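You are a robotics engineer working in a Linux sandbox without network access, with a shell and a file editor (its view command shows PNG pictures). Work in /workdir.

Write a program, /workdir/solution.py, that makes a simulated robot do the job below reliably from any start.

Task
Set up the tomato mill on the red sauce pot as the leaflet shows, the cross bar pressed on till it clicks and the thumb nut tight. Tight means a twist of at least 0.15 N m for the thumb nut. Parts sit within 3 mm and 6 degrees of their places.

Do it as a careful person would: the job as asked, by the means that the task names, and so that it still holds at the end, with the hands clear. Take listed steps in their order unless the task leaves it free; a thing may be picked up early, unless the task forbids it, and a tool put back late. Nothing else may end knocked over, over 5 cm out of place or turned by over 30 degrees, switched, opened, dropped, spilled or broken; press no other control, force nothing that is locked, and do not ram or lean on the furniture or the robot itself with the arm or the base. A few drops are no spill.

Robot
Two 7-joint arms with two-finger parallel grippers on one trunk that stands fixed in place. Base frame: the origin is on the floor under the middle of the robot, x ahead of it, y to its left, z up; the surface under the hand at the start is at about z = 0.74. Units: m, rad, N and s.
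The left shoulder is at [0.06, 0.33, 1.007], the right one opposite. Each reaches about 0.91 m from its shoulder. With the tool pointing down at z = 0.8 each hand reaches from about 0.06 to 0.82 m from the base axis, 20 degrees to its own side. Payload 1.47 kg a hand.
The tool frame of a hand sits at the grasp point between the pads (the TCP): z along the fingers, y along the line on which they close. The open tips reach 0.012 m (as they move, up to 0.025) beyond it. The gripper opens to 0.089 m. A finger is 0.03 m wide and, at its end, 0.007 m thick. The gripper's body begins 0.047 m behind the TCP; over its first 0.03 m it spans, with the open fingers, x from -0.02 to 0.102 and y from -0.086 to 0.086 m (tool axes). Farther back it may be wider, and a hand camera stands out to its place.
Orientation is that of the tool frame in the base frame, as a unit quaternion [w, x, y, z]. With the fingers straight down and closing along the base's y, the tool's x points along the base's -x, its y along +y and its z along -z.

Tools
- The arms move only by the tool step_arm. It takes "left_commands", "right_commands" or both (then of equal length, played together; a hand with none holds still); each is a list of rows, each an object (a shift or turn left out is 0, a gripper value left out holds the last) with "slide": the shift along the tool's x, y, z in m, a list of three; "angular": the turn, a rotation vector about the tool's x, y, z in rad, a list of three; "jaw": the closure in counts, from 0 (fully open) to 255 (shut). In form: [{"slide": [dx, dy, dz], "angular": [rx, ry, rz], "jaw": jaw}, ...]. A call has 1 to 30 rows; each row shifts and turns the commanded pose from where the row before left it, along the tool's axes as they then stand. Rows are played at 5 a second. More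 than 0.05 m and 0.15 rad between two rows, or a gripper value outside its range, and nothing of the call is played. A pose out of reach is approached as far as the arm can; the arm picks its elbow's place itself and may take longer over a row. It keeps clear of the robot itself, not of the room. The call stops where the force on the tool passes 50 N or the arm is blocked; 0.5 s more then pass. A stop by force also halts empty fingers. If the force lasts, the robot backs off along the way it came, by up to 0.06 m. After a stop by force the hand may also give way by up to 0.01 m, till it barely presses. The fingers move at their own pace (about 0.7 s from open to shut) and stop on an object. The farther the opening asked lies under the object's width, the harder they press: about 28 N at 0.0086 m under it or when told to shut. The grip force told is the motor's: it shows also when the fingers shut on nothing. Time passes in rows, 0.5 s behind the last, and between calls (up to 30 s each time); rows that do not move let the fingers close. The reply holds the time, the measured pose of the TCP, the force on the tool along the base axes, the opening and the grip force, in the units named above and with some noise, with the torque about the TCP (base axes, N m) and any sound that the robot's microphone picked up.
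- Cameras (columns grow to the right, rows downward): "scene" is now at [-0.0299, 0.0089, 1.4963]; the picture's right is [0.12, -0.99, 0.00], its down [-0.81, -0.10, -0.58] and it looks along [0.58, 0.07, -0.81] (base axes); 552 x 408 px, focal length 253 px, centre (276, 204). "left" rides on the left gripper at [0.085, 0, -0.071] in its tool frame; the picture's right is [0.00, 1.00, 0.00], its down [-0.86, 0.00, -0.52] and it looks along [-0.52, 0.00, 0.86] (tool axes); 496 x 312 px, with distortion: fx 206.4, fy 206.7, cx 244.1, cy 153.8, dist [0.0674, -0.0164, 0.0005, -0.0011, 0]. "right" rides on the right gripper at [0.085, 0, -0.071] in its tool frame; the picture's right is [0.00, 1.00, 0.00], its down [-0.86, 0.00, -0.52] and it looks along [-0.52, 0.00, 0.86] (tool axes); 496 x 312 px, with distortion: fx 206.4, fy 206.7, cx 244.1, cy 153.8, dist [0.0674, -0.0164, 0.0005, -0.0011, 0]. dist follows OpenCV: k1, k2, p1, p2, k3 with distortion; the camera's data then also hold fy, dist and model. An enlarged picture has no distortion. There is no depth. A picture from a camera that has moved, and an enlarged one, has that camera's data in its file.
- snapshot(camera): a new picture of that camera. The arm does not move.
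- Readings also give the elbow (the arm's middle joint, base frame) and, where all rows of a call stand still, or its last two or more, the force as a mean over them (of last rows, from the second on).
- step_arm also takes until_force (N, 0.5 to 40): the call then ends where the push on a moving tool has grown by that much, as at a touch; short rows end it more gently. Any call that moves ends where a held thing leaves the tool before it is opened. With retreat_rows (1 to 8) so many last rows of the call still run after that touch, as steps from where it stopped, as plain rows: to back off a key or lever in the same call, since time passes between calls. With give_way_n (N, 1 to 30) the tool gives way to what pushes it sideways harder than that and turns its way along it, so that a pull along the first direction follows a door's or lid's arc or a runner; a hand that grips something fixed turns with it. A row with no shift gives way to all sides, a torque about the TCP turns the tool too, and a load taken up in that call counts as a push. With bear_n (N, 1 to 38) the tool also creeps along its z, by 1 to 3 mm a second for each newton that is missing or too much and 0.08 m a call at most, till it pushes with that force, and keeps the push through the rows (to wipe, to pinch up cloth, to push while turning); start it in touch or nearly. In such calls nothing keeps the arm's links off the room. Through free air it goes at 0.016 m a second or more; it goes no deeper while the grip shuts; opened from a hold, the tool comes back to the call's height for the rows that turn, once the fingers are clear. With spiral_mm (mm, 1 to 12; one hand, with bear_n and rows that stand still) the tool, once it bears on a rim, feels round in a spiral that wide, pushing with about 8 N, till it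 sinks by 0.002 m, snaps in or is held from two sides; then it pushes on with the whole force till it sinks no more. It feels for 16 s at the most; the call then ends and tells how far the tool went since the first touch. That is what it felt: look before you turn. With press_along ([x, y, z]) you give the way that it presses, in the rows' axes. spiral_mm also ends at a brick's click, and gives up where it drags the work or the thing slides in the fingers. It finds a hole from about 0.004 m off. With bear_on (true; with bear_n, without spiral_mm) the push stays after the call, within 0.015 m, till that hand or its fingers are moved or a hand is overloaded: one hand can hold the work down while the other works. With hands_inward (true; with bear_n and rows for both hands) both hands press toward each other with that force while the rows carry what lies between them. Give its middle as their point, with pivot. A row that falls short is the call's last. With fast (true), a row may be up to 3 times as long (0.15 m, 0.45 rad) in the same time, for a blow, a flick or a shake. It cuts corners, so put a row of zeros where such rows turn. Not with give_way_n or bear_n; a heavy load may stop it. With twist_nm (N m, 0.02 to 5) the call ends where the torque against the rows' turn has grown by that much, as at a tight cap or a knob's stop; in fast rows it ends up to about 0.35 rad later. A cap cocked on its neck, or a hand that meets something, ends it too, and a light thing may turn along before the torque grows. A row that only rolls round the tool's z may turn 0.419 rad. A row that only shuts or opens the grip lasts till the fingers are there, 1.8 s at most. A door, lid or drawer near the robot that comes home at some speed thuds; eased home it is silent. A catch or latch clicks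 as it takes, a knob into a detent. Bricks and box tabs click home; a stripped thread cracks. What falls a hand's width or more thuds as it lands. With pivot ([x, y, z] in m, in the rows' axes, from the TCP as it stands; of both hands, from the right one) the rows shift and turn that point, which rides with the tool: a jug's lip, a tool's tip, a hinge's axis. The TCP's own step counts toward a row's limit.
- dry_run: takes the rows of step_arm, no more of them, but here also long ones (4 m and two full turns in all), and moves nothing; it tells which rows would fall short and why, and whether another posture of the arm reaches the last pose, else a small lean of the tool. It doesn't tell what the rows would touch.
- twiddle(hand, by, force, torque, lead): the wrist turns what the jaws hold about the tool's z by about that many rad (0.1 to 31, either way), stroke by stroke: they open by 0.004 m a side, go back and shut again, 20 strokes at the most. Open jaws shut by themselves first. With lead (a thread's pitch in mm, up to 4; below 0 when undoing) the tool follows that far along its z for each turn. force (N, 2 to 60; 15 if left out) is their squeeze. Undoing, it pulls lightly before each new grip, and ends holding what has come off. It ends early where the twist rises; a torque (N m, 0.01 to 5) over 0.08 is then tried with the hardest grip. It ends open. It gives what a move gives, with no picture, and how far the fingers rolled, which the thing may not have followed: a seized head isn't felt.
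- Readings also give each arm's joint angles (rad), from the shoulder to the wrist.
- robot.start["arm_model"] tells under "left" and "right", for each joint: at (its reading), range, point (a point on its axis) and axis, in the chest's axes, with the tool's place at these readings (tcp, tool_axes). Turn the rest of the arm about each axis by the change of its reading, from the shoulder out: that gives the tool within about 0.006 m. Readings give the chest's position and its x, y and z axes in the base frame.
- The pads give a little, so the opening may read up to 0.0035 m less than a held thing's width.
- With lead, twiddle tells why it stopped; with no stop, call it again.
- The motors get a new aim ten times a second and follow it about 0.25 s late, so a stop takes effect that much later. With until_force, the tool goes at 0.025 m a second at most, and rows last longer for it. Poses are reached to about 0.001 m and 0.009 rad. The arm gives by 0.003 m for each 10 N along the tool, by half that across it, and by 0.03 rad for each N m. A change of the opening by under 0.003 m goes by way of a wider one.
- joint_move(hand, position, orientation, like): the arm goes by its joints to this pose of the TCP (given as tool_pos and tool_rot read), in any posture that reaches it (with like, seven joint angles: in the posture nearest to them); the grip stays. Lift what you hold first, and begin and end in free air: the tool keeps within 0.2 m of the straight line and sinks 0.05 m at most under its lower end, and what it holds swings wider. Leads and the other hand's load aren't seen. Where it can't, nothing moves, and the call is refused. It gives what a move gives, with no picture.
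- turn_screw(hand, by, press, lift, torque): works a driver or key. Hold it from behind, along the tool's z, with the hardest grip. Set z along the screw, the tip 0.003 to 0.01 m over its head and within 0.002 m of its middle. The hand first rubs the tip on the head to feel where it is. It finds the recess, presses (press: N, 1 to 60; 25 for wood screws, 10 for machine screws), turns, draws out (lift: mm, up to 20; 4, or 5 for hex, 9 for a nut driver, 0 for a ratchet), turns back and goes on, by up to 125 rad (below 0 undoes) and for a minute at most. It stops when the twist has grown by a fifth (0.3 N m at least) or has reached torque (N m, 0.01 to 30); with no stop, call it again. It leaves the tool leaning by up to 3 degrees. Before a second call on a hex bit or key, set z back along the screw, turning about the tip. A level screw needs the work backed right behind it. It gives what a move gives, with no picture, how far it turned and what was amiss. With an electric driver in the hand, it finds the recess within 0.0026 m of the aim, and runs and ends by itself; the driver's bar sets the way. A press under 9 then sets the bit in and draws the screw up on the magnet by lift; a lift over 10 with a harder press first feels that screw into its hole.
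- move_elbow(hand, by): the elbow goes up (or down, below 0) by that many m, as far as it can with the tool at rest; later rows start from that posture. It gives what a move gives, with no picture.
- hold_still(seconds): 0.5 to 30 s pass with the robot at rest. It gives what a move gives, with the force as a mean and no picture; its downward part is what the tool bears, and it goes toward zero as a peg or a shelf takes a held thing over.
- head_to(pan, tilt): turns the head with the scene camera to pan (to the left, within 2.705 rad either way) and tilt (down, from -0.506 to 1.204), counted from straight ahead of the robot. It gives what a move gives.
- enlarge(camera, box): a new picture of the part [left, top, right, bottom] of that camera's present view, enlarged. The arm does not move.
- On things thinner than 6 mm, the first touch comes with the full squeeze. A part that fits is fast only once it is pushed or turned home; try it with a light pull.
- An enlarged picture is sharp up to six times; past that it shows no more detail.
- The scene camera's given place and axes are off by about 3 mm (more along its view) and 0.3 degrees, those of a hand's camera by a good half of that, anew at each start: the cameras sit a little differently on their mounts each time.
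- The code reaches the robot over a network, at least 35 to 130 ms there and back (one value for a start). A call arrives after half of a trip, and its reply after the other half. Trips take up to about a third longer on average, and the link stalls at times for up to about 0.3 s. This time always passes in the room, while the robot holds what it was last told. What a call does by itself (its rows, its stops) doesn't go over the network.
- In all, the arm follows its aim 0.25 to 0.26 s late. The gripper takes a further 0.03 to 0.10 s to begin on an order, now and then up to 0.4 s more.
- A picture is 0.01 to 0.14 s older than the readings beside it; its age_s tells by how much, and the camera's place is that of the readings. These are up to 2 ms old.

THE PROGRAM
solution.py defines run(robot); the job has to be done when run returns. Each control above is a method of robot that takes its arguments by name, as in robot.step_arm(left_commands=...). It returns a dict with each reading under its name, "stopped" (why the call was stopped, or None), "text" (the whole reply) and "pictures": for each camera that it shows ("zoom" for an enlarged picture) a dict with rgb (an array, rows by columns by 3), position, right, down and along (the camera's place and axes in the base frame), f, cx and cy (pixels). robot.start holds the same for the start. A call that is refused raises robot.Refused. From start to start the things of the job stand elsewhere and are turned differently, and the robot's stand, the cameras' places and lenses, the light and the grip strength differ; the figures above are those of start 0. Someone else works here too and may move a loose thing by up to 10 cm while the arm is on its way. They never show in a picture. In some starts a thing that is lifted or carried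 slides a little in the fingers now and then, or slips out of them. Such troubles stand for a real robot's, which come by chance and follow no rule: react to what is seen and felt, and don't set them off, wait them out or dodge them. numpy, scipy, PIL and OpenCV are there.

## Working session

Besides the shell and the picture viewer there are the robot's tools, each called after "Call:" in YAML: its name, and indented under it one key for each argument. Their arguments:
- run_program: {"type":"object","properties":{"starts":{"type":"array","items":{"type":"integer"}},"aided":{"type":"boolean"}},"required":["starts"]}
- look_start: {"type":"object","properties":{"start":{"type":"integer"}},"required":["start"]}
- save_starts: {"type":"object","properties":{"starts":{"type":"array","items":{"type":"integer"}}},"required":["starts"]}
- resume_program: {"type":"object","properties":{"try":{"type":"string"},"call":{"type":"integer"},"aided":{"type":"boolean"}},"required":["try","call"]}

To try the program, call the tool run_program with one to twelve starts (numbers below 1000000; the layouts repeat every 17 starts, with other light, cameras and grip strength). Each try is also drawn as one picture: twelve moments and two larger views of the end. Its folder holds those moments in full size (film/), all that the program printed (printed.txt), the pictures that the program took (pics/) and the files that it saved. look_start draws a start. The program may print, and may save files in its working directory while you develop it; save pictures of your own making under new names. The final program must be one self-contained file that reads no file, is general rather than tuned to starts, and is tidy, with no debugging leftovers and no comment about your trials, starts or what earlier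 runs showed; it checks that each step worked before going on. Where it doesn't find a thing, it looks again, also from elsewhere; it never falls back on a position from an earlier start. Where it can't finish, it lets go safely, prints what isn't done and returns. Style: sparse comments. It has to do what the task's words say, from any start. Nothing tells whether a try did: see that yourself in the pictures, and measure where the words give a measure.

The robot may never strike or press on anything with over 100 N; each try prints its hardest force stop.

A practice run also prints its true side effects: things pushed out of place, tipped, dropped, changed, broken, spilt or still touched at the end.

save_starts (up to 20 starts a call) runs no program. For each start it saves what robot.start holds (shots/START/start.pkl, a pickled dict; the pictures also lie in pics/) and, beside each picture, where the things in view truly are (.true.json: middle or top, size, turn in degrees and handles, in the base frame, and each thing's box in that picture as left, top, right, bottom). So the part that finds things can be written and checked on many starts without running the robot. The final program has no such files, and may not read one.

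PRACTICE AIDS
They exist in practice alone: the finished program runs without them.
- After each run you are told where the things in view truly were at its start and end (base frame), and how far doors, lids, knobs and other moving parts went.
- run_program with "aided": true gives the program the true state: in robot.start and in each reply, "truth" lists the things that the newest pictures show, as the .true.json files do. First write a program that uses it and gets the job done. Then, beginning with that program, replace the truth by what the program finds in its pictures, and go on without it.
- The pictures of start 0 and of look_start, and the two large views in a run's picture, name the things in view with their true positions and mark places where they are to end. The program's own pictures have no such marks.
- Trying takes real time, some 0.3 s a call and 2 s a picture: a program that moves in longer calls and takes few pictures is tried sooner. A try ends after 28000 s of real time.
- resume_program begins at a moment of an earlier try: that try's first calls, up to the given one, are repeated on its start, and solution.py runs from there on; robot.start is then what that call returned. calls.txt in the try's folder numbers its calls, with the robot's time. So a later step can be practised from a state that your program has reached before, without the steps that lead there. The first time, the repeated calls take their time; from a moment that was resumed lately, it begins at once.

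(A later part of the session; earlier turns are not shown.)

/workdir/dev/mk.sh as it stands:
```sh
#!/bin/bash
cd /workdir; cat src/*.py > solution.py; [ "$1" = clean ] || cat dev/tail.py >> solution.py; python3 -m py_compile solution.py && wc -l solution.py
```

Call:
run_program:
  starts: [305,306,312,313,314,315,316,317,318,319,320,321]
  aided: true

```text
start 305: the program ran to its end; ended at 279 s after 150 calls; force stops 0; side effects: none; picture: runs/046_start305/film.png
truly, at the start (base frame, m): sauce pot middle [0.533, 0.078, 0.79], turned -4.0 degrees; mill bowl middle [0.533, 0.378, 0.788], turned -72.0 degrees; sieve disc middle [0.438, -0.149, 0.751], turned 51.0 degrees; mill paddle middle [0.714, -0.351, 0.801], turned -6.0 degrees; coil spring middle [0.495, -0.42, 0.765], turned 32.0 degrees; mill crank middle [0.411, -0.292, 0.765], turned -136.0 degrees; cross bar middle [0.436, -0.408, 0.744], turned -14.0 degrees; thumb nut middle [0.639, -0.481, 0.75], turned 21.0 degrees; drying board middle [0.654, -0.25, 0.754], turned -101.0 degrees; tomato mill leaflet middle [0.861, 0.075, 0.873], turned -90.0 degrees
truly, at the end (base frame, m): sauce pot middle [0.533, 0.078, 0.79], turned -4.0 degrees; mill bowl middle [0.48, 0.082, 0.852], turned 86.0 degrees; sieve disc middle [0.533, 0.08, 0.819], turned 52.0 degrees; mill paddle middle [0.534, 0.08, 0.871], turned 30.0 degrees; coil spring middle [0.495, -0.42, 0.765], turned 32.0 degrees; mill crank middle [0.411, -0.292, 0.765], turned -136.0 degrees; cross bar middle [0.436, -0.408, 0.744], turned -14.0 degrees; thumb nut middle [0.639, -0.481, 0.75], turned 21.0 degrees
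('Not done: fit the spring, fit the bar,

start 306: the program ran to its end; ended at 291 s after 152 calls; force stops 0; side effects: none; picture: runs/046_start306/film.png
truly, at the start (base frame, m): sauce pot middle [0.592, 0.063, 0.79], turned -6.0 degrees; mill bowl middle [0.451, 0.38, 0.788], turned 61.0 degrees; sieve disc middle [0.363, -0.13, 0.751], turned 104.0 degrees; mill paddle middle [0.557, -0.391, 0.8], turned 154.0 degrees; coil spring middle [0.693, -0.247, 0.757], turned 87.0 degrees; mill crank middle [0.332, -0.242, 0.765], turned -6.0 degrees; cross bar middle [0.402, -0.346, 0.744], turned 26.0 degrees; thumb nut middle [0.55, -0.226, 0.75], turned 13.0 degrees
truly, at the end (base frame, m): sauce pot middle [0.592, 0.063, 0.79], turned -6.0 degrees; mill bowl middle [0.539, 0.069, 0.852], turned 84.0 degrees; sieve disc middle [0.593, 0.064, 0.819], turned 66.0 degrees; mill paddle middle [0.592, 0.064, 0.871], turned -125.0 degrees; coil spring middle [0.693, -0.247, 0.757], turned 87.0 degrees; mill crank middle [0.332, -0.242, 0.765], turned -6.0 degrees; cross bar middle [0.402, -0.346, 0.744], turned 26.0 degrees; thumb nut middle [0.55, -0.226, 0.75], turned 13.0 degrees
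('Not done: fit the spring, fit the bar,

start 312: the program ran to its end; ended at 1462 s after 719 calls; force stops 0; side effects: none; picture: runs/046_start312/film.png
truly, at the start (base frame, m): sauce pot middle [0.554, -0.028, 0.79], turned -1.0 degrees; mill bowl middle [0.503, 0.296, 0.788], turned -123.0 degrees; sieve disc middle [0.489, -0.217, 0.751], turned -33.0 degrees; mill paddle middle [0.625, -0.427, 0.8], turned -166.0 degrees; coil spring middle [0.676, -0.145, 0.757], turned 6.0 degrees; mill crank middle [0.476, -0.414, 0.765], turned -113.0 degrees; cross bar middle [0.537, -0.542, 0.744], turned 179.0 degrees; thumb nut middle [0.286, -0.394, 0.75], turned 163.0 degrees; drying board middle [0.649, -0.289, 0.754], turned -96.0 degrees; tomato mill leaflet middle [0.839, 0.022, 0.873], turned -93.0 degrees
truly, at the end (base frame, m): sauce pot middle [0.554, -0.028, 0.79], turned -1.0 degrees; mill bowl middle [0.502, -0.029, 0.852], turned 89.0 degrees; sieve disc middle [0.556, -0.029, 0.819], turned -61.0 degrees; mill paddle middle [0.555, -0.029, 0.871], turned 115.0 degrees; coil spring middle [0.555, -0.029, 0.871], turned -30.0 degrees; mill crank middle [0.533, 0.007, 0.93], turned 122.0 degrees; cross bar middle [0.555, -0.029, 0.892], turned -91.0 degrees; thumb nut middle [0.554, -0.028, 0.928], turned -61.0 degrees
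('The mill is set up.',)

start 313: the program ran to its end; ended at 1304 s after 550 calls; force stops 0; side effects: none; picture: runs/046_start313/film.png
truly, at the start (base frame, m): sauce pot middle [0.571, 0.041, 0.79], turned -4.0 degrees; mill bowl middle [0.661, 0.352, 0.788], turned -50.0 degrees; sieve disc middle [0.367, -0.194, 0.751], turned 66.0 degrees; mill paddle middle [0.344, -0.374, 0.801], turned -60.0 degrees; coil spring middle [0.528, -0.086, 0.757], turned -158.0 degrees; mill crank middle [0.697, -0.436, 0.765], turned 138.0 degrees; cross bar middle [0.487, -0.386, 0.744], turned 10.0 degrees; thumb nut middle [0.805, -0.044, 0.75], turned -125.0 degrees; drying board middle [0.685, -0.235, 0.754], turned -90.0 degrees
truly, at the end (base frame, m): sauce pot middle [0.571, 0.041, 0.79], turned -4.0 degrees; mill bowl middle [0.519, 0.044, 0.852], turned 87.0 degrees; sieve disc middle [0.573, 0.04, 0.819], turned 38.0 degrees; mill paddle middle [0.572, 0.041, 0.872], turned -66.0 degrees; coil spring middle [0.572, 0.042, 0.871], turned -85.0 degrees; mill crank middle [0.549, 0.077, 0.93], turned 121.0 degrees; cross bar middle [0.572, 0.04, 0.892], turned 87.0 degrees; thumb nut middle [0.571, 0.042, 0.928], turned 109.0 degrees
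('The mill is set up.',)

start 314: the program ran to its end; ended at 548 s after 262 calls; force stops 0; side effects: none; picture: runs/046_start314/film.png
truly, at the start (base frame, m): sauce pot middle [0.56, 0.08, 0.79], turned 0.0 degrees; mill bowl middle [0.568, 0.362, 0.788], turned 107.0 degrees; sieve disc middle [0.321, -0.035, 0.751], turned 87.0 degrees; mill paddle middle [0.714, -0.102, 0.8], turned -87.0 degrees; coil spring middle [0.585, -0.319, 0.748], turned 6.0 degrees; mill crank middle [0.376, -0.43, 0.765], turned 156.0 degrees; cross bar middle [0.527, -0.352, 0.744], turned 1.0 degrees; thumb nut middle [0.331, -0.206, 0.75], turned -146.0 degrees; drying board middle [0.619, -0.192, 0.754], turned -95.0 degrees
truly, at the end (base frame, m): sauce pot middle [0.56, 0.08, 0.79], turned 0.0 degrees; mill bowl middle [0.508, 0.081, 0.852], turned 89.0 degrees; sieve disc middle [0.561, 0.082, 0.819], turned 122.0 degrees; mill paddle middle [0.561, 0.082, 0.871], turned -57.0 degrees; coil spring middle [0.56, 0.082, 0.871], turned -23.0 degrees; mill crank middle [0.376, -0.43, 0.765], turned 156.0 degrees; cross bar middle [0.56, 0.081, 0.892], turned 89.0 degrees; thumb nut middle [0.331, -0.206, 0.75], turned -146.0 degrees
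('Not done: fit the crank, fit the nut,

start 315: the program ran to its end; ended at 1009 s after 412 calls; force stops 0; side effects: none; picture: runs/046_start315/film.png
truly, at the start (base frame, m): sauce pot middle [0.686, -0.107, 0.79], turned -5.0 degrees; mill bowl middle [0.691, 0.161, 0.788], turned -84.0 degrees; sieve disc middle [0.564, -0.305, 0.751], turned -16.0 degrees; mill paddle middle [0.724, -0.577, 0.8], turned 94.0 degrees; coil spring middle [0.546, -0.56, 0.757], turned -168.0 degrees; mill crank middle [0.61, -0.458, 0.765], turned -108.0 degrees; cross bar middle [0.579, -0.619, 0.744], turned -9.0 degrees; drying board middle [0.735, -0.385, 0.754], turned -90.0 degrees
truly, at the end (base frame, m): sauce pot middle [0.686, -0.107, 0.79], turned -5.0 degrees; mill bowl middle [0.633, -0.105, 0.852], turned 85.0 degrees; sieve disc middle [0.684, -0.109, 0.8], turned -109.0 degrees; mill paddle middle [0.683, -0.108, 0.871], turned 117.0 degrees; coil spring middle [0.683, -0.109, 0.871], turned -146.0 degrees; mill crank middle [0.61, -0.458, 0.765], turned -108.0 degrees; cross bar middle [0.579, -0.619, 0.744], turned -9.0 degrees; thumb nut middle [0.724, -0.241, 0.75], turned -67.0 degrees
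('Not done: fit the bar, fit the crank,

start 316: the program ran to its end; ended at 537 s after 252 calls; force stops 0; side effects: none; picture: runs/046_start316/film.png
truly, at the start (base frame, m): sauce pot middle [0.459, 0.029, 0.79], turned -171.0 degrees; mill bowl middle [0.608, 0.337, 0.788], turned -67.0 degrees; sieve disc middle [0.368, -0.165, 0.751], turned 103.0 degrees; mill paddle middle [0.731, -0.277, 0.801], turned -147.0 degrees; coil spring middle [0.527, -0.545, 0.757], turned 64.0 degrees; mill crank middle [0.411, -0.334, 0.765], turned -161.0 degrees; cross bar middle [0.359, -0.451, 0.744], turned 171.0 degrees; thumb nut middle [0.497, -0.255, 0.75], turned -174.0 degrees
truly, at the end (base frame, m): sauce pot middle [0.459, 0.029, 0.79], turned -171.0 degrees; mill bowl middle [0.406, 0.018, 0.852], turned 100.0 degrees; sieve disc middle [0.458, 0.027, 0.819], turned 22.0 degrees; mill paddle middle [0.458, 0.027, 0.871], turned -101.0 degrees; coil spring middle [0.457, 0.027, 0.871], turned 147.0 degrees; mill crank middle [0.411, -0.334, 0.765], turned -161.0 degrees; cross bar middle [0.359, -0.451, 0.744], turned 171.0 degrees; thumb nut middle [0.497, -0.255, 0.75], turned -174.0 degrees
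('Not done: fit the bar, fit the crank,

start 317: the program ran to its end; ended at 920 s after 295 calls; force stops 0; side effects: none; picture: runs/046_start317/film.png
truly, at the start (base frame, m): sauce pot middle [0.548, 0.032, 0.79], turned -176.0 degrees; mill bowl middle [0.615, 0.402, 0.788], turned 109.0 degrees; sieve disc middle [0.471, -0.175, 0.751], turned 63.0 degrees; mill paddle middle [0.773, -0.405, 0.8], turned -79.0 degrees; coil spring middle [0.703, -0.241, 0.748], turned 86.0 degrees; mill crank middle [0.474, -0.343, 0.765], turned 6.0 degrees; cross bar middle [0.558, -0.444, 0.744], turned 2.0 degrees; thumb nut middle [0.675, -0.303, 0.75], turned 163.0 degrees; drying board middle [0.771, -0.23, 0.754], turned -94.0 degrees
truly, at the end (base frame, m): sauce pot middle [0.548, 0.032, 0.79], turned -176.0 degrees; mill bowl middle [0.495, 0.029, 0.852], turned 93.0 degrees; sieve disc middle [0.553, 0.036, 0.805], turned 142.0 degrees; mill paddle middle [0.773, -0.405, 0.8], turned -79.0 degrees; coil spring middle [0.703, -0.241, 0.748], turned 86.0 degrees; mill crank middle [0.474, -0.343, 0.765], turned 6.0 degrees; cross bar middle [0.558, -0.444, 0.744], turned 2.0 degrees; thumb nut middle [0.675, -0.303, 0.75], turned 163.0 degrees
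('Not done: fit the disc, fit the paddle

start 318: the program ran to its end; ended at 535 s after 190 calls; force stops 0; side effects: none; picture: runs/046_start318/film.png
truly, at the start (base frame, m): sauce pot middle [0.725, 0.113, 0.79], turned 180.0 degrees; mill bowl middle [0.557, 0.397, 0.788], turned -67.0 degrees; sieve disc middle [0.475, -0.065, 0.751], turned -133.0 degrees; mill paddle middle [0.814, -0.062, 0.801], turned -151.0 degrees; coil spring middle [0.698, -0.289, 0.748], turned -1.0 degrees; mill crank middle [0.505, -0.22, 0.765], turned 0.0 degrees; cross bar middle [0.646, -0.32, 0.744], turned -4.0 degrees; thumb nut middle [0.574, -0.38, 0.75], turned -8.0 degrees
truly, at the end (base frame, m): sauce pot middle [0.583, 0.07, 0.79], turned 179.0 degrees; mill bowl middle [0.531, 0.067, 0.852], turned 88.0 degrees; sieve disc middle [0.583, 0.066, 0.819], turned 164.0 degrees; mill paddle middle [0.583, 0.066, 0.871], turned -84.0 degrees; coil spring middle [0.698, -0.289, 0.748], turned -1.0 degrees; mill crank middle [0.505, -0.22, 0.765], turned 0.0 degrees; cross bar middle [0.646, -0.32, 0.744], turned -4.0 degrees; thumb nut middle [0.574, -0.38, 0.75], turned -8.0 degrees
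('Not done: fit the spring, fit the bar,

start 319: the program ran to its end; ended at 2004 s after 952 calls; force stops 0; side effects: none; picture: runs/046_start319/film.png
truly, at the start (base frame, m): sauce pot middle [0.65, -0.028, 0.79], turned -95.0 degrees; mill bowl middle [0.562, 0.317, 0.788], turned -136.0 degrees; sieve disc middle [0.359, -0.106, 0.751], turned -16.0 degrees; mill paddle middle [0.493, -0.52, 0.8], turned -80.0 degrees; coil spring middle [0.657, -0.312, 0.769], turned -106.0 degrees; mill crank middle [0.486, -0.255, 0.765], turned -158.0 degrees; cross bar middle [0.345, -0.396, 0.744], turned -9.0 degrees; thumb nut middle [0.478, -0.091, 0.75], turned -143.0 degrees; drying board middle [0.654, -0.313, 0.754], turned -123.0 degrees
truly, at the end (base frame, m): sauce pot middle [0.65, -0.028, 0.79], turned -95.0 degrees; mill bowl middle [0.654, 0.024, 0.852], turned -4.0 degrees; sieve disc middle [0.651, -0.028, 0.819], turned 65.0 degrees; mill paddle middle [0.65, -0.028, 0.871], turned 130.0 degrees; coil spring middle [0.649, -0.028, 0.871], turned 50.0 degrees; mill crank middle [0.619, 0.001, 0.93], turned 137.0 degrees; cross bar middle [0.65, -0.028, 0.892], turned -5.0 degrees; thumb nut middle [0.649, -0.027, 0.928], turned -90.0 degrees
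('The mill is set up.',)

start 320: the program ran to its end; ended at 1832 s after 929 calls; force stops 0; side effects: none; picture: runs/046_start320/film.png
truly, at the start (base frame, m): sauce pot middle [0.548, 0.092, 0.79], turned 0.0 degrees; mill bowl middle [0.525, 0.388, 0.788], turned 72.0 degrees; sieve disc middle [0.392, -0.121, 0.751], turned 72.0 degrees; mill paddle middle [0.685, -0.115, 0.812], turned -2.0 degrees; coil spring middle [0.494, -0.165, 0.757], turned -54.0 degrees; mill crank middle [0.513, -0.272, 0.765], turned -10.0 degrees; cross bar middle [0.575, -0.398, 0.744], turned -164.0 degrees; thumb nut middle [0.829, -0.189, 0.75], turned -72.0 degrees; drying board middle [0.641, -0.191, 0.754], turned -90.0 degrees
truly, at the end (base frame, m): sauce pot middle [0.548, 0.092, 0.79], turned 0.0 degrees; mill bowl middle [0.499, 0.089, 0.852], turned 88.0 degrees; sieve disc middle [0.553, 0.086, 0.819], turned 100.0 degrees; mill paddle middle [0.556, 0.057, 0.876], turned 36.0 degrees; coil spring middle [0.589, 0.079, 0.819], turned 112.0 degrees; mill crank middle [0.513, -0.272, 0.765], turned -10.0 degrees; cross bar middle [0.575, -0.398, 0.744], turned -164.0 degrees; thumb nut middle [0.829, -0.189, 0.75], turned -72.0 degrees
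('Not done: fit the spring, fit the bar,

start 321: the program ran to its end; ended at 1163 s after 410 calls; force stops 0; side effects: none; picture: runs/046_start321/film.png
truly, at the start (base frame, m): sauce pot middle [0.635, 0.008, 0.79], turned 4.0 degrees; mill bowl middle [0.495, 0.297, 0.788], turned -5.0 degrees; sieve disc middle [0.397, -0.293, 0.751], turned 76.0 degrees; mill paddle middle [0.716, -0.175, 0.801], turned 93.0 degrees; coil spring middle [0.666, -0.266, 0.769], turned -134.0 degrees; mill crank middle [0.372, -0.04, 0.765], turned -173.0 degrees; cross bar middle [0.64, -0.426, 0.744], turned -10.0 degrees; thumb nut middle [0.518, -0.525, 0.75], turned 156.0 degrees; drying board middle [0.63, -0.245, 0.754], turned -88.0 degrees
truly, at the end (base frame, m): sauce pot middle [0.635, 0.008, 0.79], turned 4.0 degrees; mill bowl middle [0.58, 0.003, 0.852], turned 96.0 degrees; sieve disc middle [0.632, 0.009, 0.819], turned 169.0 degrees; mill paddle middle [0.632, 0.009, 0.871], turned 127.0 degrees; coil spring middle [0.6, 0.037, 0.823], turned -125.0 degrees; mill crank middle [0.372, -0.04, 0.765], turned -173.0 degrees; cross bar middle [0.64, -0.426, 0.744], turned -10.0 degrees; thumb nut middle [0.518, -0.525, 0.75], turned 156.0 degrees
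('Not done: fit the spring, fit the bar,
```

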